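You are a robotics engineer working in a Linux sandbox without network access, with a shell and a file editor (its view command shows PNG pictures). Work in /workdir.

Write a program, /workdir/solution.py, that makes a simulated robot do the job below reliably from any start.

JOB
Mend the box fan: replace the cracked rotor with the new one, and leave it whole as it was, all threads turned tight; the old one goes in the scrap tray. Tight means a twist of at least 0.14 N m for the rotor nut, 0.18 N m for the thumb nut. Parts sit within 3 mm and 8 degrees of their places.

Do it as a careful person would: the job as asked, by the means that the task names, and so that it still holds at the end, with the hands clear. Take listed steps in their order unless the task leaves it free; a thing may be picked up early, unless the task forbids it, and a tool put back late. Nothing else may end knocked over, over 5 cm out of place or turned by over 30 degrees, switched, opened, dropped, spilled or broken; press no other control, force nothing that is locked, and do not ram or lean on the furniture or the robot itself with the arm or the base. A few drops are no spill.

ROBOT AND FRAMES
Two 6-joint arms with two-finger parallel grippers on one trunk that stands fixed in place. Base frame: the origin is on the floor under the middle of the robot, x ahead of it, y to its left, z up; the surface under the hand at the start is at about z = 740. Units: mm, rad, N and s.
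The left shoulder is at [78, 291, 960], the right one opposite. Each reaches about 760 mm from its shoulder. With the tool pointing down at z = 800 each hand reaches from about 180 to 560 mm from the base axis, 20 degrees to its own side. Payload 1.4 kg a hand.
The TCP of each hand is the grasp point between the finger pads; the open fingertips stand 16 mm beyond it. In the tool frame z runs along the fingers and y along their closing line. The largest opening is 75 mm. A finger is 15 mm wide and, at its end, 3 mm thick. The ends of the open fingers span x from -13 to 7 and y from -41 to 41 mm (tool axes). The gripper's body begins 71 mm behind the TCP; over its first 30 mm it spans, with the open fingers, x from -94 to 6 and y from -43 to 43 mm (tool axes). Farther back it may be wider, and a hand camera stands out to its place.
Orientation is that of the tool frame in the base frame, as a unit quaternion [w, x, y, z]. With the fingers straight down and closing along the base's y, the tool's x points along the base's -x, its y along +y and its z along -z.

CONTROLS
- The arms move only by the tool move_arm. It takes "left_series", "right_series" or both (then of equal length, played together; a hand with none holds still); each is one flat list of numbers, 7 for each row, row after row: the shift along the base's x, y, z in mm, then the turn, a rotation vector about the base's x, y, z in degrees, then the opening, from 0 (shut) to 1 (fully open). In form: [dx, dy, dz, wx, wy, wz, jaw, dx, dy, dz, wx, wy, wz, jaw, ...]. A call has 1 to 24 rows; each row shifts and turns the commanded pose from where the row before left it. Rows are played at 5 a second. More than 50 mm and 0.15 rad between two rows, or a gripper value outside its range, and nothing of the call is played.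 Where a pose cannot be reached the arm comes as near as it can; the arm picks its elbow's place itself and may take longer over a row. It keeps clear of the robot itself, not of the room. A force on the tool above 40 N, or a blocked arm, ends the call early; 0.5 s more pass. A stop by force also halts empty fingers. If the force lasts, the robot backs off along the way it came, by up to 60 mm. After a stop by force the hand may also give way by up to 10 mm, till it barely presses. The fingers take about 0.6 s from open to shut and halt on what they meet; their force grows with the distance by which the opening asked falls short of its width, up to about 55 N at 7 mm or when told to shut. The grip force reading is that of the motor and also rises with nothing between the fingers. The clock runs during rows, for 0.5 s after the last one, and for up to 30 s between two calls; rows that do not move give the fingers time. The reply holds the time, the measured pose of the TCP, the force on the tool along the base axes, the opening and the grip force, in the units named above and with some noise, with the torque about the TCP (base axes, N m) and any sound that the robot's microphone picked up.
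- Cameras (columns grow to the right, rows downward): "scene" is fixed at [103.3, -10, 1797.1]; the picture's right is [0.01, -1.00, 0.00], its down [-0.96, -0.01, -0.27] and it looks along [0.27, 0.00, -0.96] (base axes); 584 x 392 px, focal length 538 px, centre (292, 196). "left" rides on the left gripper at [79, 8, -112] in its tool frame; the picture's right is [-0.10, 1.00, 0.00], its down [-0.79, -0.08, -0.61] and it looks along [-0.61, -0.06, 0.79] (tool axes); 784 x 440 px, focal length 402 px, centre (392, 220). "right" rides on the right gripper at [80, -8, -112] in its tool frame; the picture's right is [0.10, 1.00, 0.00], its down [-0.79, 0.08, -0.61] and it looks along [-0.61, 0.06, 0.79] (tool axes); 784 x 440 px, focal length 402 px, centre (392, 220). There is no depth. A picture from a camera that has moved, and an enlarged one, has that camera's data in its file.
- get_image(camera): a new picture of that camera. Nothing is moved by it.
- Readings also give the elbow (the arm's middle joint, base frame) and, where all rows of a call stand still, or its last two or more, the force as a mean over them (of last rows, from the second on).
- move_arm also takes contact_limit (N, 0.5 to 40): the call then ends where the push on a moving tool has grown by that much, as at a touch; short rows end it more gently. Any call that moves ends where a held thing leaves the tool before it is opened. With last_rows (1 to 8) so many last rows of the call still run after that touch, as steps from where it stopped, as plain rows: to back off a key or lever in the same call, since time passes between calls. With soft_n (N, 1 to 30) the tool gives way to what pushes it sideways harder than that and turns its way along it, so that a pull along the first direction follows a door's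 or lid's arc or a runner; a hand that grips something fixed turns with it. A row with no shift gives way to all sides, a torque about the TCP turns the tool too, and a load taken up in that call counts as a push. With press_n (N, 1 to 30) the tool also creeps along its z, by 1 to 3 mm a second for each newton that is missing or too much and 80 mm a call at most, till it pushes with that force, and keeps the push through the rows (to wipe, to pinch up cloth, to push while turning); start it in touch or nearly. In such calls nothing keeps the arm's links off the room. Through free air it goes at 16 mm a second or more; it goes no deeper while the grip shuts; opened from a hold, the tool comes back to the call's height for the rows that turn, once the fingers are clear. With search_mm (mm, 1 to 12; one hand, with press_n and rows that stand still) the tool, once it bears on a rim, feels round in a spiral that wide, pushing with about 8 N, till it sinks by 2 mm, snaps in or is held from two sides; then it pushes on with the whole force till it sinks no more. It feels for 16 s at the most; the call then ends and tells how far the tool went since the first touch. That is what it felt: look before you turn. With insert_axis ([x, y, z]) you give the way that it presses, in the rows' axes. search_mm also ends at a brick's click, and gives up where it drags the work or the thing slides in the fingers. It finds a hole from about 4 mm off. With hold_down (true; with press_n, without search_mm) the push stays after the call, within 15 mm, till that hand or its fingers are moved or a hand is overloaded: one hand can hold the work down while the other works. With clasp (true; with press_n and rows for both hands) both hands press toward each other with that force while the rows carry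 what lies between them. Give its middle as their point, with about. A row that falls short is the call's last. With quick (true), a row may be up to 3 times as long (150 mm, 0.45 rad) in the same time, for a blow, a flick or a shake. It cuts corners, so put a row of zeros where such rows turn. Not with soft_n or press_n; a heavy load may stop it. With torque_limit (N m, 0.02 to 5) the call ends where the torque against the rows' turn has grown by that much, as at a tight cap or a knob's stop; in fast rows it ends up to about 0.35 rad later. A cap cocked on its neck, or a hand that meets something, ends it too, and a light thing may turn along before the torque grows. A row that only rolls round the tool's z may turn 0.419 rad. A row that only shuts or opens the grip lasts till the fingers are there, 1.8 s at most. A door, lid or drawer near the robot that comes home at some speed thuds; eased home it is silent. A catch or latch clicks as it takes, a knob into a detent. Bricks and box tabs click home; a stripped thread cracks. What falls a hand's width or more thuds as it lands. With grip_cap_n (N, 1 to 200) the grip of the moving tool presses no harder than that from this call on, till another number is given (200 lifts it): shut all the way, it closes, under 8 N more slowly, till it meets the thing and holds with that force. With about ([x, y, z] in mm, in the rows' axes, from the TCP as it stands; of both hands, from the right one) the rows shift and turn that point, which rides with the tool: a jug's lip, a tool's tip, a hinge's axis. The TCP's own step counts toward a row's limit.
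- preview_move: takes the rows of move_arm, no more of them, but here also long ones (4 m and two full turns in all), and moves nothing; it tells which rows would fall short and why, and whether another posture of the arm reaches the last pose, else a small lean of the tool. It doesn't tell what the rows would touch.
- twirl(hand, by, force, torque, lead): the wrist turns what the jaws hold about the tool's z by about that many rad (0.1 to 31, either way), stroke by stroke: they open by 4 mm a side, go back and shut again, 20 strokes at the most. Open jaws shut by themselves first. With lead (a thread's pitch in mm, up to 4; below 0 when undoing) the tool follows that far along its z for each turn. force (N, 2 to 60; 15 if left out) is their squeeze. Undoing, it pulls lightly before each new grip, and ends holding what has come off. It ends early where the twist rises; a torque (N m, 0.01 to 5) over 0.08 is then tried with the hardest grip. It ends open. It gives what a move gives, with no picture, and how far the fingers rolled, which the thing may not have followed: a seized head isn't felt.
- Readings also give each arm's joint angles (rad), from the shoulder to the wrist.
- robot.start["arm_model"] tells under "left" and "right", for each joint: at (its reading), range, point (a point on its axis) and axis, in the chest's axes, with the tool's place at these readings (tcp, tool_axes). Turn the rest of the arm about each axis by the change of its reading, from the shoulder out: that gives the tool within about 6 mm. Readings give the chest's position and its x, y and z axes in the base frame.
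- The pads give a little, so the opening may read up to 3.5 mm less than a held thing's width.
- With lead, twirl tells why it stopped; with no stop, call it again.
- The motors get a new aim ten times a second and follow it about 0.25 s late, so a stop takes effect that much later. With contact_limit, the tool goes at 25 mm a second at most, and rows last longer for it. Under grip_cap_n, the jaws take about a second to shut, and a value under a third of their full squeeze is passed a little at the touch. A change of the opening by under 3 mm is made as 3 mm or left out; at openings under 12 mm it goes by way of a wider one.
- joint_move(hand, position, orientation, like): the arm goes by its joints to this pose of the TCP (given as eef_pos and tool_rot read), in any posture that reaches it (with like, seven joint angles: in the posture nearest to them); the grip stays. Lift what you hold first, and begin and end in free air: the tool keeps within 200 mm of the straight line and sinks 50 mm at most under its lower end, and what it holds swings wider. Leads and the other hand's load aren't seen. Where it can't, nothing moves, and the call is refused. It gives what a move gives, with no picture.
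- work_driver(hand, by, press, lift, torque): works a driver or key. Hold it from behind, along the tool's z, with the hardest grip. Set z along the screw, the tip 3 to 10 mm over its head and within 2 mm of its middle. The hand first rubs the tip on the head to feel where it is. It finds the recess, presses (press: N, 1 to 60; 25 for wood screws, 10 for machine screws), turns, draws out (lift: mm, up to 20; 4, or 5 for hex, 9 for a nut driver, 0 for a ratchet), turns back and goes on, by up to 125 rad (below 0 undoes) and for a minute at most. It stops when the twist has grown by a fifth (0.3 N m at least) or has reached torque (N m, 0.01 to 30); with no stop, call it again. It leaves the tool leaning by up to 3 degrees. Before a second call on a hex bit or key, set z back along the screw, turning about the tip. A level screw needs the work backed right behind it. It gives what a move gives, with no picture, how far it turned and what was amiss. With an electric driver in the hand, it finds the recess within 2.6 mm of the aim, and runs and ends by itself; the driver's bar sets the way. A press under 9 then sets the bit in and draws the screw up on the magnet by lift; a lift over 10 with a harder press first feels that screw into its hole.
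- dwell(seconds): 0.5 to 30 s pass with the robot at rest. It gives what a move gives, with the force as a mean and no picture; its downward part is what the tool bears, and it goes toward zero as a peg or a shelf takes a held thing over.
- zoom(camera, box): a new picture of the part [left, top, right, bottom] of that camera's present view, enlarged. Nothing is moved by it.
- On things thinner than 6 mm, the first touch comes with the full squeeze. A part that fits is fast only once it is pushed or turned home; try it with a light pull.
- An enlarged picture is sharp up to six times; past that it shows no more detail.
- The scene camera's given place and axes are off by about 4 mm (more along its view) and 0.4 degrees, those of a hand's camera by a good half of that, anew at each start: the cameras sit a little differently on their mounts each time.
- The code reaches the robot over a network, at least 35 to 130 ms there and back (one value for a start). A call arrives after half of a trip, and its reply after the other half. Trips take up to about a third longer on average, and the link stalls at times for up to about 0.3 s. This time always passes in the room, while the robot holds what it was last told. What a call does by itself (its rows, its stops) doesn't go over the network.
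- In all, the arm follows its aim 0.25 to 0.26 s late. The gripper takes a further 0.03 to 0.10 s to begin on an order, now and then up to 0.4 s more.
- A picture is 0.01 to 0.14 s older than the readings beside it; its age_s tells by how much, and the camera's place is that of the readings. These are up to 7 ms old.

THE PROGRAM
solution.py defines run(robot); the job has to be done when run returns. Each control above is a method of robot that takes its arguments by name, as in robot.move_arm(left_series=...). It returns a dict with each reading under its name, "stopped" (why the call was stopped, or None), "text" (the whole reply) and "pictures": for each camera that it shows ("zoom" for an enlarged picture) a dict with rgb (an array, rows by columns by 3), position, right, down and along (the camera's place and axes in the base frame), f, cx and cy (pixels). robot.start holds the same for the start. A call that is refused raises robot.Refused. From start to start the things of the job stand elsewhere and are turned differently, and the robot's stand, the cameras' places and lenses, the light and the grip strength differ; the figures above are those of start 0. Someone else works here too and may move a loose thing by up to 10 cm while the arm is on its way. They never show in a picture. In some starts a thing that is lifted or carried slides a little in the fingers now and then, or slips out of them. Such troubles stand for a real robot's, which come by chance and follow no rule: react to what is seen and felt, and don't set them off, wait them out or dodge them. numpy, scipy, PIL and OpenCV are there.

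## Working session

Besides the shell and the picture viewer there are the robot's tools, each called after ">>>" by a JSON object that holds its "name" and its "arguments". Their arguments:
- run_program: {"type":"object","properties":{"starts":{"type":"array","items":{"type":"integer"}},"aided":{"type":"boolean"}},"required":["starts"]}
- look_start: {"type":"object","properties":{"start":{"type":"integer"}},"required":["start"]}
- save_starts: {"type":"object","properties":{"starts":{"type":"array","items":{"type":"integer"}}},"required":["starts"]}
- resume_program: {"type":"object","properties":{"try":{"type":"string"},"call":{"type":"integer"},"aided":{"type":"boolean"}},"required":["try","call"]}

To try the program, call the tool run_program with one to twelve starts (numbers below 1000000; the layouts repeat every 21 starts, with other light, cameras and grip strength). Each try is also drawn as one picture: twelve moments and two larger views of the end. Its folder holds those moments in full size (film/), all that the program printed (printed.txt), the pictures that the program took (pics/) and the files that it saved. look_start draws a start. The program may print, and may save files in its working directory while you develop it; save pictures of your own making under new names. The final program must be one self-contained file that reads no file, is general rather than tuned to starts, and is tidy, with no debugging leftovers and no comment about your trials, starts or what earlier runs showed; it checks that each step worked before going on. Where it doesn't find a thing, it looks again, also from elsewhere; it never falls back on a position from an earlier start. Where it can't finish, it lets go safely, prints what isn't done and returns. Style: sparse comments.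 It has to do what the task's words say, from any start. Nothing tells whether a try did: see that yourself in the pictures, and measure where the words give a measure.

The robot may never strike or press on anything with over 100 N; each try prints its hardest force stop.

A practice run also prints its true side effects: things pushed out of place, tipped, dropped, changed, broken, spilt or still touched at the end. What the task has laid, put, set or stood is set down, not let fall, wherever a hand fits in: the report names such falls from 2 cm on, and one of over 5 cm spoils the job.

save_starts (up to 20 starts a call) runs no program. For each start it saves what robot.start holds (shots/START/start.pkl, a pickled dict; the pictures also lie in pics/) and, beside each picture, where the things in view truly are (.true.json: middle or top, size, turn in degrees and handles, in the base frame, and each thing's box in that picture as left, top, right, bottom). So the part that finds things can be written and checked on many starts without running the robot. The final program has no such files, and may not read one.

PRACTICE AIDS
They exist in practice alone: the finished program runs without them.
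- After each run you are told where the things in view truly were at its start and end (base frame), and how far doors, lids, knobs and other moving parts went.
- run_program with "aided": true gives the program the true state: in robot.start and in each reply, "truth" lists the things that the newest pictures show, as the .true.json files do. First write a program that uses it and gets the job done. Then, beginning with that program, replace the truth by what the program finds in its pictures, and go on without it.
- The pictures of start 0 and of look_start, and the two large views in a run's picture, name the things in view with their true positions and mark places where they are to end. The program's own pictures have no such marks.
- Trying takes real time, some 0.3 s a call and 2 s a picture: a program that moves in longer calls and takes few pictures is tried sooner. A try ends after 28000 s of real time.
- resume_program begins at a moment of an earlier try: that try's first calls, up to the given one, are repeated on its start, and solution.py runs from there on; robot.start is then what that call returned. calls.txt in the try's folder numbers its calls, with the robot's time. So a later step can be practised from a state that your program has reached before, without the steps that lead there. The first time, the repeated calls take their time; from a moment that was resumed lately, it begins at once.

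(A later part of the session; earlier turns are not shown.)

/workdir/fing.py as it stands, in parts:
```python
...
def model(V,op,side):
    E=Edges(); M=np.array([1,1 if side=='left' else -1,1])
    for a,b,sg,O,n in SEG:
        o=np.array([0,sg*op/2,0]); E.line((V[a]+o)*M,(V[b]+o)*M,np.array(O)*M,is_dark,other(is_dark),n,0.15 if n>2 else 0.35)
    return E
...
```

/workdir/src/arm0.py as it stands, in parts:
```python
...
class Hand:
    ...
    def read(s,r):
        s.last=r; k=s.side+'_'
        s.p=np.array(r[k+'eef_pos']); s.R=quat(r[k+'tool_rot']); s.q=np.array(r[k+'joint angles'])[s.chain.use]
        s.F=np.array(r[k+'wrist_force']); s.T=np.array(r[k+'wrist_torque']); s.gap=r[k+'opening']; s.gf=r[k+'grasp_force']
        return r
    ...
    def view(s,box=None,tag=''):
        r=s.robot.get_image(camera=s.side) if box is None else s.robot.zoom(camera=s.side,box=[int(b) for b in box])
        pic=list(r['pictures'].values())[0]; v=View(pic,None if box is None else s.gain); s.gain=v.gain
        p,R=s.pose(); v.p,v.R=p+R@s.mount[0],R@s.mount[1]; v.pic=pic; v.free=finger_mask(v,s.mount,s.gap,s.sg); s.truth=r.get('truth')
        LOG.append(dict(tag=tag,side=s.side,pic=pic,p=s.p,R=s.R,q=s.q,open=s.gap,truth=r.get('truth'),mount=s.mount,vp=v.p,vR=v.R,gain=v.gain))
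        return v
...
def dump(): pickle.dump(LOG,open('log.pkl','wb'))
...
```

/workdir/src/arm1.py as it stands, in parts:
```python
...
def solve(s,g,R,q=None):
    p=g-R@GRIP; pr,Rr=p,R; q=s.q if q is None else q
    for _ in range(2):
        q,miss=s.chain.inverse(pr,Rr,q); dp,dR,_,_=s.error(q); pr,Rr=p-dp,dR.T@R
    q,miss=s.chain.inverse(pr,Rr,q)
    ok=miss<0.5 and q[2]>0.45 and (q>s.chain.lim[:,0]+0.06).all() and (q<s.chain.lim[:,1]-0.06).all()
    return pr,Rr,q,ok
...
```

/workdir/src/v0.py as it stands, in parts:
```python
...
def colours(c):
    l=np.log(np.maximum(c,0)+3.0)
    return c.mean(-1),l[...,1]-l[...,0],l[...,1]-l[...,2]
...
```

View /workdir/view/a.png

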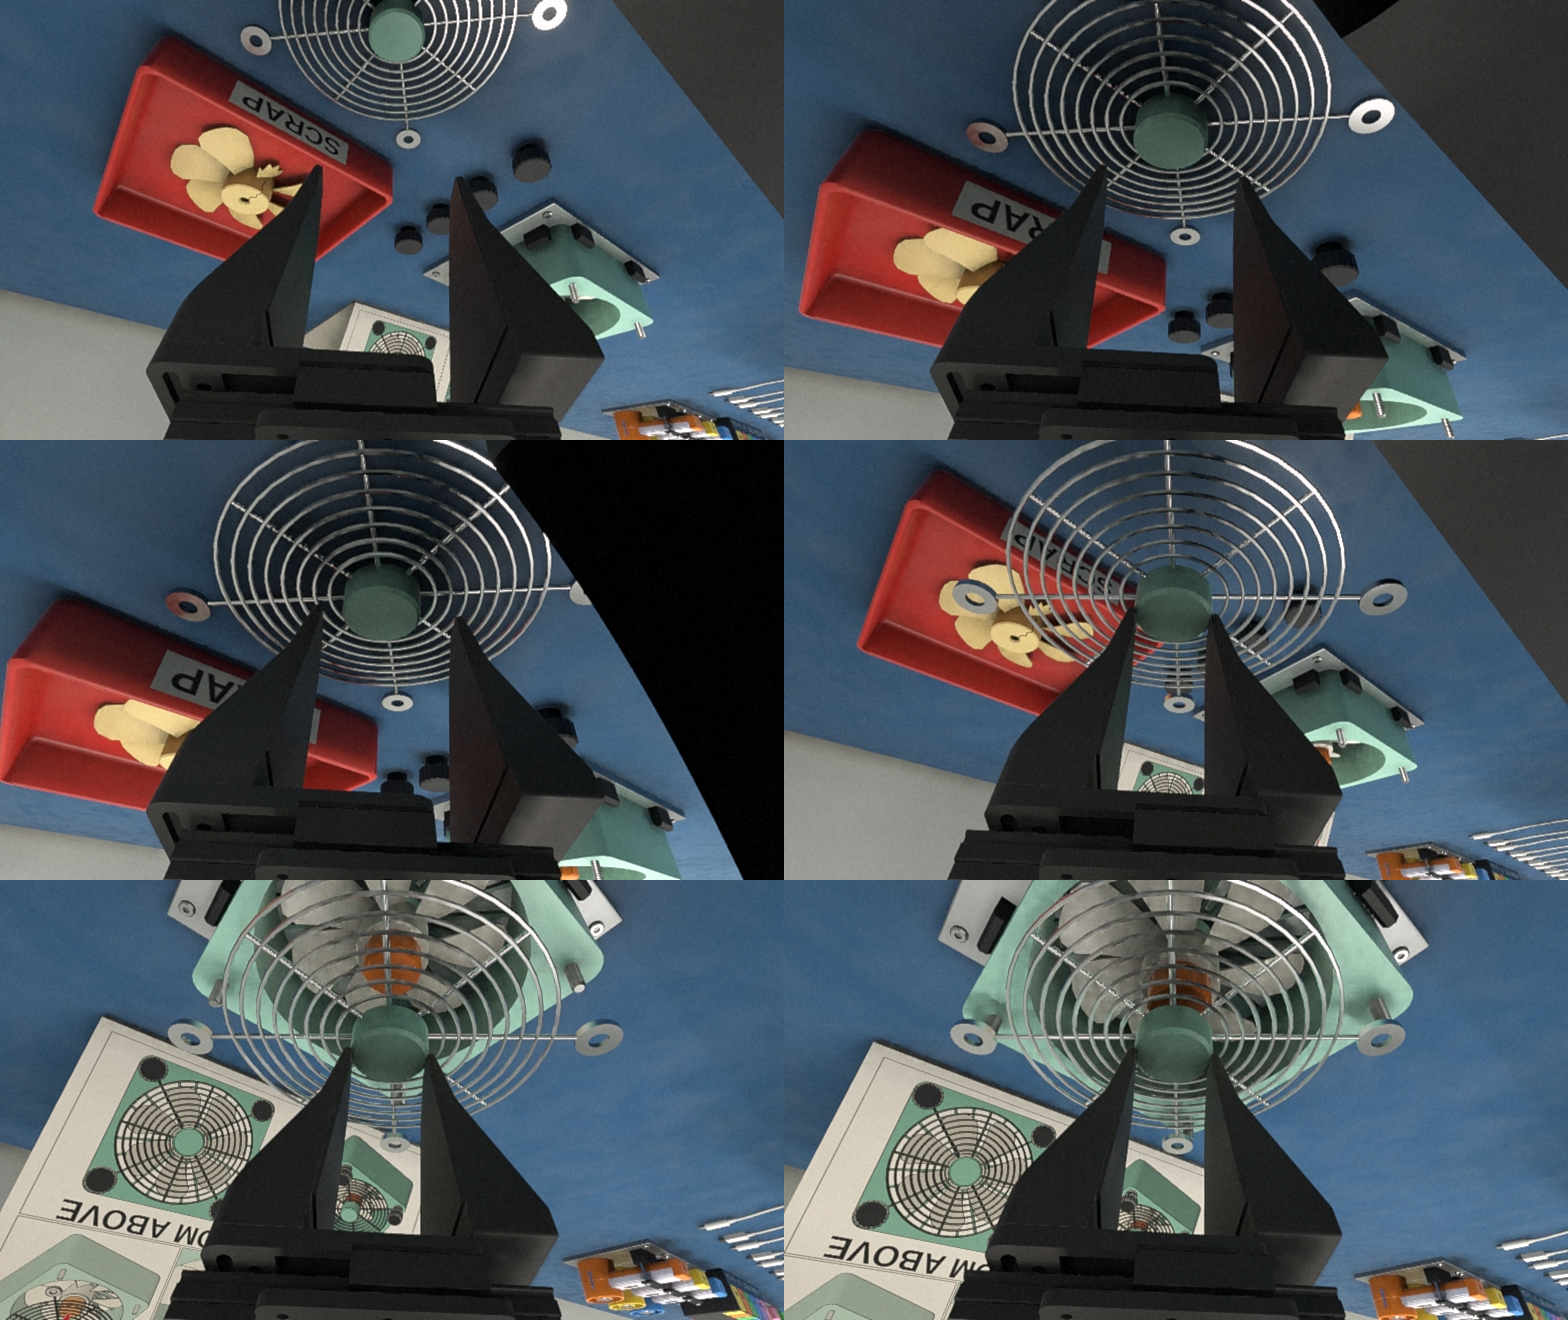

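```bash
cd /workdir && mkdir -p old && mv src/arm0.py src/arm1.py src/exp*.py old/ && cp src/v0.py old/
cat > src/a_core.py <<'E'
"""Swap the cracked rotor of a box fan, guided by the two hand cameras.

Lengths are in mm; yaw and pitch of a tool are in degrees.
"""
import itertools

import cv2
import numpy as np
from scipy.spatial.transform import Rotation

UP = np.array([0.0, 0.0, 1.0])
TABLE = 740.0
TABLE_COLOUR = np.array([67.0, 100.0, 132.0])


class Trouble(Exception):
    """A step did not work out."""


# ---------------------------------------------------------------- geometry

def rot(vector):
    return Rotation.from_rotvec(vector).as_matrix()


def rotvec(matrix):
    return Rotation.from_matrix(matrix).as_rotvec()


def spin(degrees):
    return rot(UP * np.radians(degrees))


def unit(vector):
    return vector / (np.linalg.norm(vector, axis=-1, keepdims=True) + 1e-12)


def heading(vector):
    return np.degrees(np.arctan2(vector[1], vector[0]))


def wrap(angle, period=360):
    return (angle + period / 2) % period - period / 2


def apart(a, b):
    """Distance as seen from above."""
    return np.linalg.norm((np.asarray(a) - b)[..., :2], axis=-1)


def at_height(point, z):
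    return np.array([point[0], point[1], z])


def ring(radius, z, count, start=0.0, end=360.0):
    a = np.radians(start + (np.arange(count) + 0.5) / count * (end - start))
    return np.stack([radius * np.cos(a), radius * np.sin(a), np.full(count, float(z))], 1)


class Pose:
    def __init__(self, t=(0, 0, 0), R=np.eye(3)):
        self.t, self.R = np.array(t, float), R

    def __call__(self, points):
        return np.asarray(points, float) @ self.R.T + self.t

    def __matmul__(self, other):
        return Pose(self(other.t), self.R @ other.R)

    def __add__(self, shift):
        return Pose(self.t + shift, self.R)

    def inverse(self):
        return Pose(-self.R.T @ self.t, self.R.T)

    def nudged(self, step, pivot):
        """Shifted by step[:3] and turned by step[3:] about the pivot."""
        turn = rot(step[3:6])
        return Pose(turn @ (self.t - pivot) + pivot + step[:3], turn @ self.R)

    def step_to(self, other, pivot):
        change = other @ self.inverse()
        return np.concatenate([change(pivot) - pivot, rotvec(change.R)])

    @property
    def yaw(self):
        return heading(self.R[:, 0])

    @property
    def tilt(self):
        return np.degrees(np.arccos(np.clip(self.R[2, 2], -1, 1)))


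def spread(shift, turn, axes=np.eye(3)):
    """Covariance of a pose from its likely errors (mm, degrees) along the given axes."""
    both = np.kron(np.eye(2), axes)
    return both @ np.diag(np.concatenate([shift, np.radians(turn)]) ** 2) @ both.T


# ---------------------------------------------------------------- pictures

def above(value, level, width):
    return 1 / (1 + np.exp(np.clip((level - value) / width, -30, 30)))


def tones(rgb):
    """Brightness, and the log ratios of green to red and of green to blue."""
    log = np.log(np.maximum(rgb, 0) + 3.0)
    return rgb.mean(-1), log[..., 1] - log[..., 0], log[..., 1] - log[..., 2]


def colour(bright=(None, None), to_red=(None, None), to_blue=(None, None)):
    def test(rgb):
        score = 1.0
        for value, (low, high), width in zip(tones(rgb), (bright, to_red, to_blue), (7, 0.028, 0.025)):
            if low is not None:
                score = score * above(value, low, width)
            if high is not None:
                score = score * above(-value, -high, width)
        return score * np.ones(rgb.shape[:-1])
    return test


def other(test):
    return lambda rgb: 1 - test(rgb)


ANY = colour()
BLUE = colour(to_red=(0.17, None), to_blue=(None, -0.15))
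GREEN = colour((45, None), (0.14, None), (-0.04, None))
DARK = colour((None, 85), (-0.12, 0.2), (-0.17, None))
PALE = colour((80, None), (-0.12, 0.22), (-0.17, 0.17))
BROWN = colour((35, None), (-0.3, 0.08), (0.22, None))
ORANGE = colour((25, None), (-1.0, -0.33), (0.25, None))
RED = colour((25, None), (None, -0.5), (None, 0.22))


class View:
    """A picture, colour-balanced on the table top, with the pose of its camera."""

    def __init__(self, picture, camera, gain=None):
        rgb = picture["rgb"].astype(np.float32)
        small = cv2.blur(rgb, (5, 5))[::4, ::4]
        bright, to_red, to_blue = tones(small)
        table = small[(to_blue < -0.14) & (to_red > 0.12) & (bright > 40)]
        if len(table) > 300:
            gain = TABLE_COLOUR / np.median(table, 0)
        self.gain = np.ones(3) if gain is None else gain
        self.rgb = rgb * self.gain.astype(np.float32)
        self.camera, self.focal = camera, picture["f"]
        self.centre = np.array([picture["cx"], picture["cy"]]) - 0.5
        self.clear = np.zeros(rgb.shape[:2], np.float32)
        self.clear[4:-4, 4:-4] = 1

    def project(self, points):
        local = (np.asarray(points, float) - self.camera.t) @ self.camera.R
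        return local[..., :2] / np.maximum(local[..., 2:], 1) * self.focal + self.centre

    def ray(self, pixels):
        flat = (np.asarray(pixels, float) - self.centre) / self.focal
        return unit(np.concatenate([flat, np.ones_like(flat[..., :1])], -1)) @ self.camera.R.T

    def on_plane(self, pixels, z):
        ray = self.ray(pixels)
        return self.camera.t + ray * (z - self.camera.t[2]) / np.minimum(ray[..., 2:], -0.02)

    def sample(self, image, pixels):
        grid = pixels.reshape(len(pixels), -1, 2).astype(np.float32)
        values = cv2.remap(image, grid[..., 0], grid[..., 1], cv2.INTER_LINEAR)
        return values.reshape(pixels.shape[:-1] + image.shape[2:])

    def outline(self, points):
        return cv2.convexHull(np.clip(self.project(points), -5000, 5000).astype(np.int32))

    def blobs(self, test, hidden=()):
        """Pixel lists of the patches of one colour, largest first, outside the hidden solids."""
        mask = ((test(cv2.blur(self.rgb, (3, 3))) > 0.5) & (self.clear > 0)).astype(np.uint8)
        for solid in hidden:
            cv2.fillConvexPoly(mask, self.outline(solid), 0)
        mask = cv2.morphologyEx(mask, cv2.MORPH_OPEN, np.ones((3, 3), np.uint8))
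        _, labels, stats, _ = cv2.connectedComponentsWithStats(mask)
        order = np.argsort(-stats[1:, cv2.CC_STAT_AREA])[:14] + 1
        return [np.argwhere(labels == i)[:, ::-1] for i in order if stats[i, cv2.CC_STAT_AREA] > 60]


# ---------------------------------------------------------------- fitting models to pictures

class Edges:
    """Points on a model's edges: place, tangent, outward side, and the colours on either side."""

    def __init__(self):
        self.rows = np.zeros((0, 11))
        self.colours = []

    point = property(lambda self: self.rows[:, 0:3])
    along = property(lambda self: self.rows[:, 3:6])
    out = property(lambda self: self.rows[:, 6:9])
    kind = property(lambda self: self.rows[:, 9])
    loose = property(lambda self: self.rows[:, 10:])

    def add(self, points, along, out, colours, loose=False):
        if colours not in self.colours:
            self.colours.append(colours)
        rows = np.zeros((len(points), 11))
        rows[:, 0:3], rows[:, 3:6], rows[:, 6:9] = points, along, out
        rows[:, 9:] = self.colours.index(colours), loose
        self.rows = np.vstack([self.rows, rows])

    def line(self, a, b, out, colours, count, margin=0.04, loose=False):
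        share = np.linspace(margin, 1 - margin, count)[:, None]
        self.add(a + share * (b - a), unit(b - a), out, colours, loose)

    def circle(self, centre, radius, colours, count, start=0.0, end=360.0, side=1):
        out = ring(1, 0, count, start, end)
        self.add(centre + radius * out, np.cross(UP, out), side * out, colours)

    def silhouette(self, solid, eye, colours, spacing=1.5):
        corners = solid[cv2.convexHull(flatten(solid, solid, eye), returnPoints=False)[:, 0]]
        closed = np.vstack([corners, corners[:1]])
        steps = np.diff(closed, axis=0)
        length = np.concatenate([[0], np.cumsum(np.linalg.norm(steps, axis=1))])
        marks = np.arange(spacing / 2, length[-1], spacing)
        points = np.stack([np.interp(marks, length, axis) for axis in closed.T], 1)
        self.add(points, unit(steps[np.searchsorted(length, marks) - 1]), unit(points - solid.mean(0)), colours)

    def keep(self, chosen):
        self.rows = self.rows[chosen]
        return self


def flatten(points, solid, eye):
    """Points as seen from the eye, in mm on a plane through the solid."""
    towards = solid.mean(0) - eye
    across = unit(np.cross(towards, [0.3, 0.9, 0.1]))
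    rays = points - eye
    rays = rays * (towards @ towards / np.maximum(rays @ towards, 1))[:, None]
    return (rays @ np.stack([across, np.cross(unit(towards), across)], 1)).astype(np.float32)


def covered(points, solid, eye, margin=0.0):
    """Which points lie within a convex solid's outline, seen from the eye."""
    hull = cv2.convexHull(flatten(solid, solid, eye))
    depths = [cv2.pointPolygonTest(hull, (float(u), float(v)), True) for u, v in flatten(points, solid, eye)]
    return np.array(depths) > -margin


def find_edges(view, edges, pose, reach):
    """For each model point, the best edge pixel within reach, its normal and its strength."""
    pixels = view.project(pose(edges.point))
    tangent = unit(view.project(pose(edges.point + 0.1 * edges.along)) - pixels)
    normal = tangent[:, ::-1] * [1, -1]
    normal *= np.sign(((view.project(pose(edges.point + 0.1 * edges.out)) - pixels) * normal).sum(1))[:, None]
    offsets = np.arange(-reach - 4, reach + 5)
    probes = pixels[:, None] + offsets[None, :, None] * normal[:, None]
    profile = sum(view.sample(view.rgb, probes + k * tangent[:, None]) for k in (-1.5, -0.5, 0.5, 1.5)) / 4

    def at(shift):
        return profile[:, 4 + shift:len(offsets) - 4 + shift]

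    inside, outside = (at(-2) + at(-3)) / 2, (at(2) + at(3)) / 2
    slope = [((at(k + 1) - at(k - 1)) * unit(outside - inside)).sum(-1) for k in (-1, 0, 1)]
    score = np.minimum(slope[1], np.linalg.norm(outside - inside, axis=-1))
    score = np.minimum(score, 60 + 0.1 * score) * ((slope[1] >= slope[0]) & (slope[1] > slope[2]))
    for kind, (inner, outer) in enumerate(edges.colours):
        chosen = edges.kind == kind
        score[chosen] *= inner(inside[chosen]) * outer(outside[chosen])
    score *= view.sample(view.clear, probes[:, 4:-4]) > 0.99
    best = np.argmax(score * np.exp(-0.5 * (offsets[4:-4] / (0.8 * reach + 0.5)) ** 2), 1)
    rows = np.arange(len(pixels))
    before, peak, after = (s[rows, best] for s in slope)
    fraction = np.clip(0.5 * (before - after) / np.minimum(before - 2 * peak + after, -1e-6), -0.6, 0.6)
    return pixels + (offsets[4 + best] + fraction)[:, None] * normal, normal, score[rows, best]


class Fit:
    """The pose of an edge model that best agrees with a view and with what was expected."""

    LOOSE = np.array([0.8, 0.8, 0.01])

    def __init__(self, view, model, expected, cov, pivot, start=None, reaches=(8, 5, 3, 2, 2)):
        weight = np.diag(np.concatenate([np.zeros(6), self.LOOSE ** -2]))
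        weight[:6, :6] = np.linalg.inv(cov)
        state = np.concatenate([expected.step_to(start or expected, pivot), np.zeros(3)])
        probes = np.diag([1e-2] * 3 + [1e-4] * 3 + [1e-2, 1e-2, 1e-4])
        for reach in reaches:
            pose = expected.nudged(state, pivot)
            edges = model(pose.inverse()(view.camera.t))
            edges.keep(view.sample(view.clear, view.project(pose(edges.point))) > 0.99)
            self.visible = len(edges.rows)
            if self.visible < 8:
                self.pose, self.cov, self.good, self.share = pose, cov, 0, 0.0
                return
            goal, normal, strength = find_edges(view, edges, pose, reach + 2 * int(edges.loose.any()))

            def misses(s):
                shift = np.append(s[6:8], 0) + s[8] * np.cross(UP, edges.point)
                pixels = view.project(expected.nudged(s, pivot)(edges.point + edges.loose * shift))
                return ((pixels - goal) * normal).sum(1)

            for rounds in range(4):
                miss = misses(state)
                slopes = np.stack([(misses(state + p) - miss) / p.sum() for p in probes], 1)
                trust = (strength > 7) / (1 + (miss / max(0.6, reach / (2 + rounds))) ** 2) ** 2
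                trust /= (1.5 * max(1, reach / 2)) ** 2
                information = slopes.T @ (slopes * trust[:, None]) + weight
                state = state - np.linalg.solve(information, slopes.T @ (trust * miss) + weight @ state)
        self.pose = expected.nudged(state, pivot)
        self.cov = np.linalg.inv(information)[:6, :6]
        self.good = int(((strength > 7) & (np.abs(misses(state)) < 1)).sum())
        self.share = self.good / self.visible


def align(view, patches, poses, span, step=4):
    """Of the poses, each swung about the camera by up to span pixels, the one whose colours match best."""
    def shrink(image):
        return cv2.resize(image, None, fx=1 / step, fy=1 / step, interpolation=cv2.INTER_AREA)

    half = int(span / step)
    size = 2 * half + 1
    maps = [np.pad(shrink(((test(view.rgb) - 0.45) * view.clear).astype(np.float32)), size) for _, test in patches]
    best_score, best = -np.inf, None
    for pose in poses:
        scores = np.zeros((size, size))
        for (points, _), image in zip(patches, maps):
            for u, v in np.round((view.project(pose(points)) + 0.5) / step - 0.5).astype(int) + size - half:
                if 0 <= u <= image.shape[1] - size and 0 <= v <= image.shape[0] - size:
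                    scores += image[v:v + size, u:u + size]
        if scores.max() > best_score:
            best_score, best = scores.max(), (pose, np.unravel_index(scores.argmax(), scores.shape))
    pose, (row, column) = best
    middle = view.project(pose(patches[0][0].mean(0)))
    swing = np.cross(view.ray(middle), view.ray(middle + (np.array([column, row]) - half) * step))
    return pose.nudged(np.concatenate([np.zeros(3), swing]), view.camera.t)
E
cat > dev.py <<'E'
import sys,pickle,glob,json,os
import numpy as np,cv2
from PIL import Image
for _f in ('a_core','b_models','c_arm','d_job'):
    if os.path.exists('/workdir/src/%s.py'%_f): exec(compile(open('/workdir/src/%s.py'%_f).read(),'/workdir/src/%s.py'%_f,'exec'))
np.set_printoptions(precision=2,suppress=True,linewidth=170)
def save(ims,out='view/a.png',cols=2,scale=1):
    ims=[cv2.resize(i,None,fx=scale,fy=scale,interpolation=cv2.INTER_AREA if scale<1 else cv2.INTER_CUBIC) if scale!=1 else i for i in ims]
    h=max(i.shape[0] for i in ims);w=max(i.shape[1] for i in ims)
    W=np.zeros((h*((len(ims)+cols-1)//cols),w*cols,3),np.uint8)
    for k,i in enumerate(ims): W[(k//cols)*h:(k//cols)*h+i.shape[0],(k%cols)*w:(k%cols)*w+i.shape[1]]=i
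    Image.fromarray(W).save(out)
def dots(im,uv,col,sc=1,r=1):
    for u in np.atleast_2d(uv):
        if np.all(np.abs(u)<1e4): cv2.circle(im,(int(((u[0]+.5)*sc-.5)*16),int(((u[1]+.5)*sc-.5)*16)),int(r*16),col,-1,cv2.LINE_AA,4)
def big(rgb,sc): return cv2.resize(rgb,None,fx=sc,fy=sc,interpolation=cv2.INTER_CUBIC)
def oldlog(n): return pickle.load(open(glob.glob('/workdir/runs/%s*/log.pkl'%n)[0],'rb'))
def oldview(l):
    v=View(l['pic'],Pose(l['vp'],l['vR']),l['gain']); v.raw=l['pic']['rgb']
    if 'mask_fingers' in globals(): mask_fingers(v,Pose(*l['mount']),l['open'],1 if l['side']=='left' else -1)
    v.tool=v.camera@Pose(*l['mount']).inverse()
    return v
def overlay(v,model,pose,sc=1,crop=None):
    im=big(v.raw,sc); E=model(pose.inverse()(v.camera.t)); uv=v.project(pose(E.point)); vis=v.sample(v.clear,uv)>0.99
    goal,n,s=find_edges(v,E,pose,2); ok=(s>7)&(np.linalg.norm(goal-uv,axis=1)<1)
    dots(im,uv[vis&~ok],(255,0,0),sc,1); dots(im,uv[vis&ok],(0,255,0),sc,1)
    if crop:
        c=(v.project(pose(E.point.mean(0)))*sc).astype(int); im=np.pad(im,((crop,crop),(crop,crop),(0,0))); c=np.clip(c,0,[v.raw.shape[1]*sc,v.raw.shape[0]*sc]); im=im[c[1]:c[1]+2*crop,c[0]:c[0]+2*crop]
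    return im
E
python3 - <<'E'
from dev import *
A=oldlog('014')[8]; v=oldview(A)
print(v.camera.t)
im=big(v.raw[0:200,240:560],4)
for x in range(240,560,20): cv2.putText(im,str(x),((x-240)*4,12),0,0.4,(255,255,0)); cv2.line(im,((x-240)*4,14),((x-240)*4,24),(255,255,0))
for y in range(0,200,20): cv2.putText(im,str(y),(0,y*4+4),0,0.4,(255,255,0)); cv2.line(im,(24,y*4),(34,y*4),(255,255,0))
save([im],cols=1)
E
```

```text
[303.96  23.95 888.45]
```

View /workdir/view/a.png

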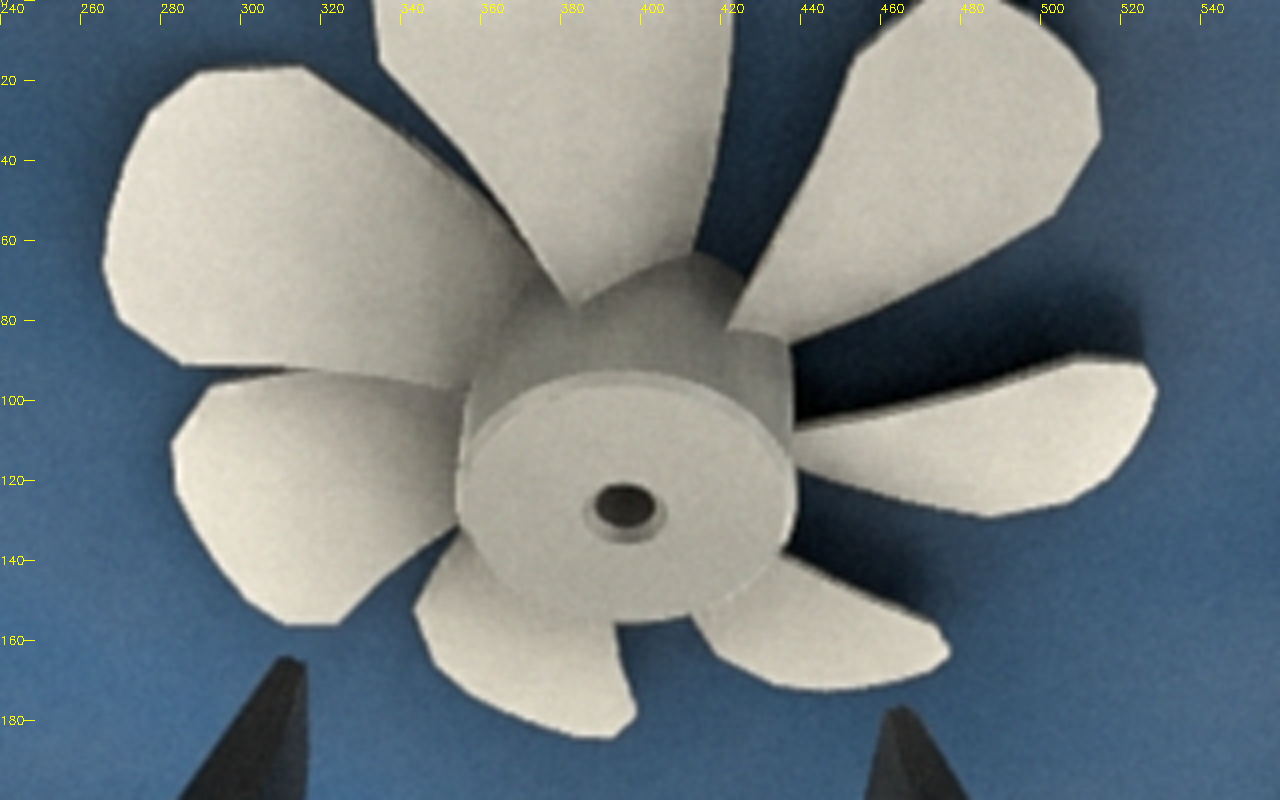

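```bash
cd /workdir && cat > blade.py <<'E'
from dev import *
from scipy.optimize import least_squares
v=oldview(oldlog('014')[8])
obs={0:{1:(183,365),2:(118,318),3:(103,265),4:(150,112),5:(197,72),6:(305,67)},
1:{0:(578,305),1:(380,62),7:(693,252)},
2:{0:(727,328),1:(853,62),4:(1095,85),5:(1101,135),6:(1056,213),7:(790,345)},
3:{1:(1078,357),2:(1143,365),3:(1157,390),4:(1112,478),5:(1070,502),6:(990,517)},
4:{1:(935,625),2:(950,653),3:(930,670),5:(775,685),6:(715,655)},
5:{1:(636,712),2:(612,738),3:(572,737),4:(465,693),5:(432,662),6:(413,607)},
6:{1:(338,623),2:(287,625),3:(245,600),4:(177,495),5:(171,442),6:(210,385)}}
c=np.array([369.5,128.2,744.5])
def px(u): return (np.array(u)+.5)/4-.5+[240,0]
for sg in (1,-1):
    X0=np.array([v.on_plane(px(obs[2].get(j,(1000,0))),752)-c for j in range(8)])
    def res(x):
        X=x[:24].reshape(8,3); P=Pose(c).nudged(x[24:],c+UP*22)
        return np.concatenate([v.project(P(spin(sg*(k-2)*360/7)@X[j]))-px(u) for k in obs for j,u in obs[k].items()]+[x[24:]/[3,3,.01,.05,.05,1e-4],(np.hypot(X[[0,7],0],X[[0,7],1])-18)])
    r=least_squares(res,np.concatenate([X0.ravel(),np.zeros(6)])); X=r.x[:24].reshape(8,3)
    print(sg,np.sqrt(np.mean(r.fun**2)),r.x[24:27],np.degrees(r.x[27:]))
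    if np.sqrt(np.mean(r.fun**2))<2: print(np.c_[np.hypot(X[:,0],X[:,1]),np.degrees(np.arctan2(X[:,1],X[:,0])),X[:,2]])
E
python3 blade.py
```

```text
1 12.07731503754312 [-0.16 -0.84 -0.  ] [-86.33  56.59  -0.  ]
-1 0.3722936177994233 [-0.03  0.06  0.  ] [ 0.69 -0.32 -0.  ]
[[  17.71 -155.44    9.95]
 [  47.42 -144.85   10.56]
 [  54.24 -148.43    9.33]
 [  56.47 -153.63    7.87]
 [  56.43 -169.57    4.07]
 [  54.49 -175.73    2.49]
 [  47.71  176.63    1.11]
 [  18.26  167.18    1.33]]
```

```bash
cd /workdir && cat > src/b_models.py <<'E'


# ---------------------------------------------------------------- the fingers, as the hand camera sees them

CAMERA_MOUNT = Pose([79.27, 7.79, -110.96], Rotation.from_matrix(
    [[-0.0973, -0.7871, -0.6092], [0.9953, -0.077, -0.0596], [0, -0.6121, 0.7908]]).as_matrix())
FINGER_CORNERS = np.array([
    [5.75, -2.55, 16.14], [5.88, -7.33, -11.34], [6.29, -25.74, -56.36], [4.26, -0.3, 17.07],
    [-7.8, 0.57, 13.35], [-55.31, -2.45, -40.03], [5.45, 2.75, 16.74], [6.13, 7.38, -11.88],
    [5.71, 23.47, -49.1], [3.53, 25.14, -62.87], [3.45, 0.46, 18.37], [-9.55, -0.33, 11.5],
    [-45.08, 1.85, -28.63], [7.83, -31.02, -64.37], [7.67, -11.47, -64.25]])
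FINGER_LINES = [
    (0, 1, (0, -1, 0), 12), (1, 2, (0, -1, 0), 25), (3, 4, (0, 1, 0), 5), (4, 5, (0, 1, 0), 25),
    (6, 7, (0, 1, 0), 12), (7, 8, (0, 1, 0), 20), (8, 9, (0, 1, 0), 10), (10, 11, (0, -1, 0), 5),
    (11, 12, (0, -1, 0), 25), (13, 14, (0, 0, 1), 12), (0, 3, (1, 0, 1), 2), (6, 10, (1, 0, 1), 2)]


def finger_corners(gap, mirror):
    corners = FINGER_CORNERS.copy()
    corners[:6, 1] -= gap / 2
    corners[6:, 1] += gap / 2
    return corners * [1, mirror, 1]


def finger_edges(gap, mirror):
    edges, corners, colours = Edges(), finger_corners(gap, mirror), (DARK, other(DARK))
    for a, b, out, count in FINGER_LINES:
        edges.line(corners[a], corners[b], np.multiply(out, [1, mirror, 1]), colours, count, 0.15 if count > 2 else 0.35)
    return edges


def mask_fingers(view, mount, gap, mirror):
    tool = view.camera @ mount.inverse()
    pixels = view.project(tool(finger_corners(gap, mirror)))
    for chain in ([2, 1, 0, 3, 4, 5], [9, 8, 7, 6, 10, 11, 12]):
        side = pixels[chain]
        shape = np.vstack([side, [side[-1, 0], 9000], [side[0, 0], 9000]]).astype(np.int32)
        cv2.fillPoly(view.clear, [shape], 0)
        cv2.polylines(view.clear, [shape], True, 0, 7)
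    cv2.fillConvexPoly(view.clear, view.outline(tool(block((6, 6), (-200, 200), (-100, -62)))), 0)


# ---------------------------------------------------------------- the fan (origin on the table, under the shaft)

def block(xs, ys, zs):
    return np.array(list(itertools.product(xs, ys, zs)), float)


def lathe(*rings):
    return np.vstack([ring(radius, z, 36) for radius, z in rings])


PLATE = np.array([79.4, 94.4, 8.0])
CASE_HALF, CASE_CORNER, CASE_TOP, CASE_HOLE = 70.0, 11.5, 60.4, 62.0
CORNERS = np.array([[1, 1, 0], [-1, 1, 0], [-1, -1, 0], [1, -1, 0]], float)
STUDS = 57 * CORNERS
SIDES = np.array([[1, 0, 0], [0, 1, 0], [-1, 0, 0], [0, -1, 0]], float)
CASE_SOLID = np.vstack([lathe((CASE_CORNER, 8), (CASE_CORNER, CASE_TOP)) + c * (CASE_HALF - CASE_CORNER)
                        for c in CORNERS])
FAN_SOLID = np.vstack([block((-84, 84), (-99, 99), (0, 28)), block((-72, 72), (-72, 72), (84,))])


def fan_edges(eye, hole):
    edges, straight = Edges(), CASE_HALF - CASE_CORNER
    on_green, off_green, off_plate = (GREEN, GREEN), (GREEN, other(GREEN)), (PALE, other(PALE))
    for out in SIDES:
        along = np.cross(UP, out)
        middle, half = out * PLATE + UP * PLATE, along * PLATE
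        edges.line(middle - half, middle + half, out, off_plate, 24, loose=True)
    edges.keep(~covered(edges.point, CASE_SOLID, eye, 2))
    for out in SIDES:
        middle, half = out * CASE_HALF + UP * CASE_TOP, np.cross(UP, out) * straight
        edges.line(middle - half, middle + half, out, on_green if eye @ out > CASE_HALF + 8 else off_green, 40, 0.01)
    for k, corner in enumerate(CORNERS):
        centre = corner * straight + UP * CASE_TOP
        edges.circle(centre, CASE_CORNER, (GREEN, ANY), 8, 90 * k, 90 * k + 90)
        slant = np.degrees(np.arccos(CASE_CORNER / max(apart(eye, centre), CASE_CORNER)))
        for angle in heading(eye - centre) + np.array([-slant, slant]):
            out = spin(angle)[:, 0]
            if (out * corner)[:2].min() > 0:
                edges.line(centre + CASE_CORNER * out - 40 * UP, centre + CASE_CORNER * out, out, off_green, 12)
    if hole:
        edges.circle(UP * CASE_TOP, CASE_HOLE, (GREEN, ANY), 90, side=-1)
    return edges


def fan_patches(eye):
    """Points that should look green, pale and blue."""
    grid = block(np.arange(-66, 67, 6), np.arange(-66, 67, 6), (CASE_TOP,))
    green = [grid[(apart(grid, 0) > 66) & (np.min([apart(grid, stud) for stud in STUDS], 0) > 16)]]
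    pale, blue = [], []
    run = np.linspace(-1, 1, 15)[:, None]
    for out in SIDES:
        along = np.cross(UP, out) * run
        if eye @ out > CASE_HALF + 5:
            green += [out * CASE_HALF + 55 * along + UP * z for z in (35, 52)]
        pale.append((out + along) * (PLATE - 4) + UP * PLATE)
        blue += [(out + along) * (PLATE + margin) for margin in (6, 14)]
        if eye @ out < CASE_HALF:
            blue.append((out + 0.7 * along) * (CASE_HALF + 6) + UP * CASE_TOP)
    pale, blue = np.vstack(pale), np.vstack(blue)
    blue = blue[~covered(blue, CASE_SOLID, eye, 2) & ~covered(blue, block(*np.outer(PLATE, [-1, 1])), eye, 2)]
    return [(np.vstack(green), GREEN), (pale[~covered(pale, CASE_SOLID, eye, 2)], PALE), (blue, BLUE)]


# ---------------------------------------------------------------- loose parts (origin in the middle of the underside)

class Part:
    """A part that is gripped from above, across a round head."""

    period = None

    def __init__(self, name, tint, seat):
        self.name, self.tint = name, tint
        self.seat = np.array(seat, float)
        self.pose = None
        self.mounted = True

    def edges(self, eye):
        edges, colours = Edges(), (self.tint, other(self.tint))
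        for solid in self.solids:
            first = len(edges.rows)
            edges.silhouette(solid, eye, colours)
            seen = np.ones(len(edges.rows), bool)
            for cover in self.solids:
                if cover is not solid:
                    seen[first:] &= ~covered(edges.point[first:], cover, eye, 0.3)
            edges.keep(seen)
        return edges

    def patches(self, eye):
        rim = self.edges(eye)
        sideways = unit(np.cross(rim.along, rim.point - eye))
        sideways *= np.sign((sideways * rim.out).sum(1))[:, None]
        return [(rim.point - 2 * sideways, self.tint), (rim.point + 2 * sideways, other(self.tint))]


class ThumbNut(Part):
    width, height, radius, grip, squeeze = 24.1, 20.0, 13.0, 14.0, 4.5
    solids = [lathe((12.4, 9.5), (12.4, 19.2), (11.7, 20)), lathe((7.6, 0), (7.6, 9))]


class RotorNut(Part):
    width, height, radius, grip, squeeze = 26.1, 15.0, 14.0, 10.0, 4.0
    solids = [lathe((12.6, 0), (13.3, 0.8), (13.3, 14), (12.3, 15))]


class Rotor(Part):
    width, height, radius, grip, squeeze = 34.3, 22.0, 57.0, 21.7, 5.0
    period = 360 / 7
    hub = lathe((18, 0), (18, 21), (17, 22))
    blade = np.array([spin(angle) @ [radius, 0, z] for radius, angle, z in [
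        (18, 6.0, 10.0), (33, 13.0, 10.5), (47.9, 16.5, 10.5), (54.7, 12.9, 9.3), (57, 7.7, 7.8),
        (57, -8.3, 4.0), (55, -14.4, 2.4), (48.1, -22.1, 1.0), (33, -26.0, 1.1), (18, -31.5, 1.2)]])
    blades = np.einsum("kij,nj->kni", [spin(k * 360 / 7) for k in range(7)], blade)
    solids = [np.vstack([hub, *blades])]

    def edges(self, eye):
        edges, colours = Edges(), (self.tint, other(self.tint))
        for blade in self.blades:
            for a, b in zip(blade, blade[1:]):
                edges.line(a, b, unit((a + b) / 2 - blade.mean(0)), colours, int(apart(a, b) / 3.5) + 1, 0.2)
        edges.keep(~covered(edges.point, self.hub, eye, 1))
        edges.silhouette(self.hub, eye, colours, 3)
        edges.circle(UP * 22, 17, (self.tint, self.tint), 24)
        return edges

    def patches(self, eye):
        inner = np.vstack([blade.mean(0) + 0.7 * (blade - blade.mean(0)) for blade in self.blades])
        around = np.vstack([ring(61, 6, 56), ring(52, 6, 7, 23, 383) @ spin(25.7), ring(55, 6, 7, 23, 383) @ spin(25.7)])
        return [(np.vstack([inner, ring(12, 22, 12)]), self.tint),
                (around[~covered(around, self.hub, eye, 1)], other(self.tint))]


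class Guard(Part):
    width, height, radius, grip, squeeze = 28.2, 14.0, 90.0, 12.8, 6.0
    period = 90
    knob = lathe((15, 1.5), (15, 12), (14, 13))
    eyelet = lathe((8.5, 0), (8.5, 3))
    solids = [knob]
    rings, wire, wire_height = (63.5, 51.5, 39.5), 0.8, 1.5

    def edges(self, eye):
        edges, metal = Edges(), (other(BLUE), ANY)
        points = np.vstack([ring(radius, self.wire_height, 40) for radius in self.rings])
        along = unit(np.cross(UP, points))
        for side in (-1, 1):
            out = side * unit(np.cross(along, points - eye))
            edges.add(points + self.wire * out, along, out, metal)
        for stud in STUDS:
            edges.silhouette(self.eyelet + stud, eye, metal, 2)
            far = heading(stud - eye)
            edges.circle(stud + 3 * UP, 3.7, (other(BLUE), ANY), 8, far + 90, far + 270, -1)
        edges.keep(~covered(edges.point, self.knob, eye, 1))
        edges.silhouette(self.knob, eye, (GREEN, other(GREEN)))
        return edges

    def patches(self, eye):
        return [(np.vstack([ring(12, 13, 12), ring(6, 13, 6)]), GREEN),
                (np.vstack([ring(6.2, 3, 12) + stud for stud in STUDS]), other(BLUE)),
                (np.vstack([ring(13, 1.5, 12) + stud for stud in STUDS]), BLUE)]
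E
cat > dims.py <<'E'
from dev import *
from scipy.optimize import least_squares
def calib(make,p0,cases,sig=1.0,rounds=(4,3,2,2)):
    """make(p)->model(eye); cases: (view,pose,cov)"""
    p=np.array(p0,float); n=len(p); X=np.zeros((len(cases),6))
    for reach in rounds:
        data=[]
        for (v,P,cov),x in zip(cases,X):
            Q=P.nudged(x,P.t); eye=Q.inverse()(v.camera.t); E=make(p)(eye); goal,nr,s=find_edges(v,E,Q,reach); ok=s>7
            uv=v.project(Q(E.point)); D=[]
            for j in range(n):
                E2=make(p+0.1*np.eye(n)[j])(eye); d=np.linalg.norm(E.point[:,None]-E2.point[None],axis=2); k=d.argmin(1)
                u2=v.project(Q(E2.point[k])); t2=unit(v.project(Q(E2.point[k]+0.1*E2.along[k]))-u2); n2=t2[:,::-1]*[1,-1]; n2*=np.sign((n2*nr).sum(1))[:,None]
                D.append(np.clip(((u2-uv)*unit(n2+nr)).sum(1)/0.1,-5,5))
            data.append((E.point[ok],goal[ok],nr[ok],np.array(D).T[ok]))
        def res(z):
            out=[(p+z[:n]-p0)/sig*0.3]
            for (v,P,cov),x,(pt,goal,nr,D) in zip(cases,z[n:].reshape(-1,6),data):
                out+=[((v.project(P.nudged(x,P.t)(pt))-goal)*nr).sum(1)+D@z[:n],np.linalg.cholesky(np.linalg.inv(cov)).T@x]
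            return np.concatenate(out)
        r=least_squares(res,np.concatenate([np.zeros(n),X.ravel()]),loss='cauchy',f_scale=0.6,x_scale=np.concatenate([np.ones(n),np.tile([1,1,1,.01,.01,.01],len(cases))]))
        p=p+r.x[:n]; X=r.x[n:].reshape(-1,6)
    print('p',p,'rms',np.median(np.abs(r.fun)),len(r.fun)); print(np.c_[X[:,:3],np.degrees(X[:,3:])])
    return p,[P.nudged(x,P.t) for (v,P,cov),x in zip(cases,X)]
E
cat > t1.py <<'E'
from dims import *
c=np.array([358,-90,740.]); F=Pose(c)
L=oldlog('009_start8'); L2=oldlog('010')+oldlog('014')
cases=[]
for l,hole in [(L[i],False) for i in (2,3,4,5,9,14,24,25)]+[(L[29],True),(L[30],True),(L2[1],True),(L2[2],True),(L2[3],True),(L2[9],True),(L2[11],True)]:
    v=oldview(l); f=Fit(v,lambda e:fan_edges(e,hole),F,spread([2,2,2],[1,1,1]),v.tool.t)
    print(f.good,f.visible,F.step_to(f.pose,c+UP*60)*[1,1,1,57,57,57],np.sqrt(np.diag(f.cov))*[1,1,1,57,57,57])
    v.camera=F@f.pose.inverse()@v.camera; cases.append((v,hole))
import dev
def make(p,hole=True):
    def m(eye):
        dev.CASE_HOLE,dev.CASE_CORNER,dev.CASE_TOP=p[:3]; dev.PLATE=np.array([p[3],p[4],8.]); return fan_edges(eye,hole)
    return m
calib(make,[62,11.5,60.4,79.4,94.4],[(v,F,spread([2,2,2],[1,1,1])) for v,h in cases if h])
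def nut(p):
    n=ThumbNut('n',DARK,[0,0,0]); n.solids=[lathe((p[0],p[1]),(p[0],p[2]-0.8),(p[0]-0.8,p[2])),lathe((p[3],0),(p[3],p[1]-.5))]; return n.edges
C=[(cases[i][0],Pose(c+STUDS[k]+UP*63),spread([.3,.3,.3],[.2,.2,.01])) for i,k in ((0,2),(1,2),(1,1),(0,1),(2,2),(3,2),(4,3),(5,1),(2,1))]
p,Ps=calib(nut,[12.4,9.5,20,7.6],C)
save([overlay(v,nut(p),P,4,200) for (v,_,_),P in zip(C,Ps)][:8],cols=4)
pickle.dump([(v.camera.t,v.camera.R) for v,h in cases],open('/tmp/cams.pkl','wb'))
E
python3 t1.py
```

```text
203 237 [ 0.03  0.01 -0.03 -0.04 -0.07  0.03] [0.4  0.5  0.7  0.24 0.21 0.15]
197 245 [ 0.07 -0.   -0.05  0.01 -0.06  0.03] [0.37 0.68 0.67 0.27 0.19 0.18]
184 222 [ 0.17  0.07 -0.22 -0.03 -0.07 -0.06] [0.25 0.27 0.52 0.18 0.15 0.14]
140 177 [ 0.12  0.02 -0.12 -0.03 -0.04 -0.07] [0.32 0.3  0.47 0.17 0.17 0.16]
98 124 [ 0.08  0.05 -0.12  0.07  0.02  0.08] [1.07 0.25 0.88 0.3  0.37 0.32]
96 124 [ 0.08  0.14 -0.19 -0.04 -0.1  -0.1 ] [0.28 1.   0.9  0.3  0.27 0.31]
171 181 [ 0.08 -0.   -0.11  0.09 -0.05  0.05] [0.39 0.58 0.39 0.23 0.21 0.18]
146 168 [ 0.05 -0.01 -0.06  0.08 -0.03  0.08] [0.19 0.24 0.2  0.19 0.17 0.15]
273 279 [ 0.09  0.02 -0.11  0.08 -0.05  0.03] [0.32 0.49 0.4  0.19 0.18 0.16]
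199 225 [ 0.08  0.   -0.11  0.08 -0.03  0.07] [0.28 0.31 0.23 0.21 0.18 0.17]
274 285 [-0.06 -0.02  0.05  0.14  0.02  0.  ] [0.21 0.45 0.27 0.21 0.14 0.14]
164 168 [ 0.01 -0.   -0.02 -0.    0.01  0.01] [0.29 0.28 0.17 0.18 0.22 0.16]
220 237 [ 0.05  0.02 -0.08  0.07 -0.04  0.06] [0.12 0.13 0.16 0.14 0.13 0.12]
198 205 [ 0.01 -0.03  0.02  0.07  0.02  0.01] [0.2  0.24 0.16 0.2  0.15 0.15]
175 175 [-0.01 -0.01 -0.   -0.   -0.01  0.  ] [0.24 0.18 0.14 0.14 0.19 0.15]
p [61.71 11.4  61.43 80.12 94.75] rms 0.08104353128078365 1589
[[ 0.17  0.13 -1.15  0.19 -0.14  0.  ]
 [-0.07 -0.07 -0.91  0.06  0.09  0.12]
 [-0.18 -0.07 -0.91 -0.04 -0.01 -0.07]
 [ 0.01 -0.24 -0.93  0.14 -0.01 -0.02]
 [ 0.03  0.01 -1.05  0.1  -0.05  0.04]
 [-0.01 -0.04 -1.   -0.1  -0.03 -0.02]
 [-0.05 -0.19 -0.97  0.13  0.08  0.02]]
p [12.73  9.74 19.72  8.08] rms 0.16526122476206562 475
[[ 0.02  0.1  -0.05 -0.01  0.    0.  ]
 [ 0.01  0.16 -0.01 -0.01 -0.    0.  ]
 [ 0.03 -0.    0.01  0.01  0.    0.  ]
 [ 0.19 -0.13  0.05  0.01  0.    0.  ]
 [ 0.04  0.01  0.05 -0.01 -0.01  0.  ]
 [ 0.01 -0.09 -0.    0.01 -0.01  0.  ]
 [ 0.04  0.   -0.03  0.01  0.   -0.  ]
 [ 0.1  -0.12  0.03  0.01 -0.    0.  ]
 [ 0.09 -0.07 -0.    0.02  0.01  0.  ]]
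```

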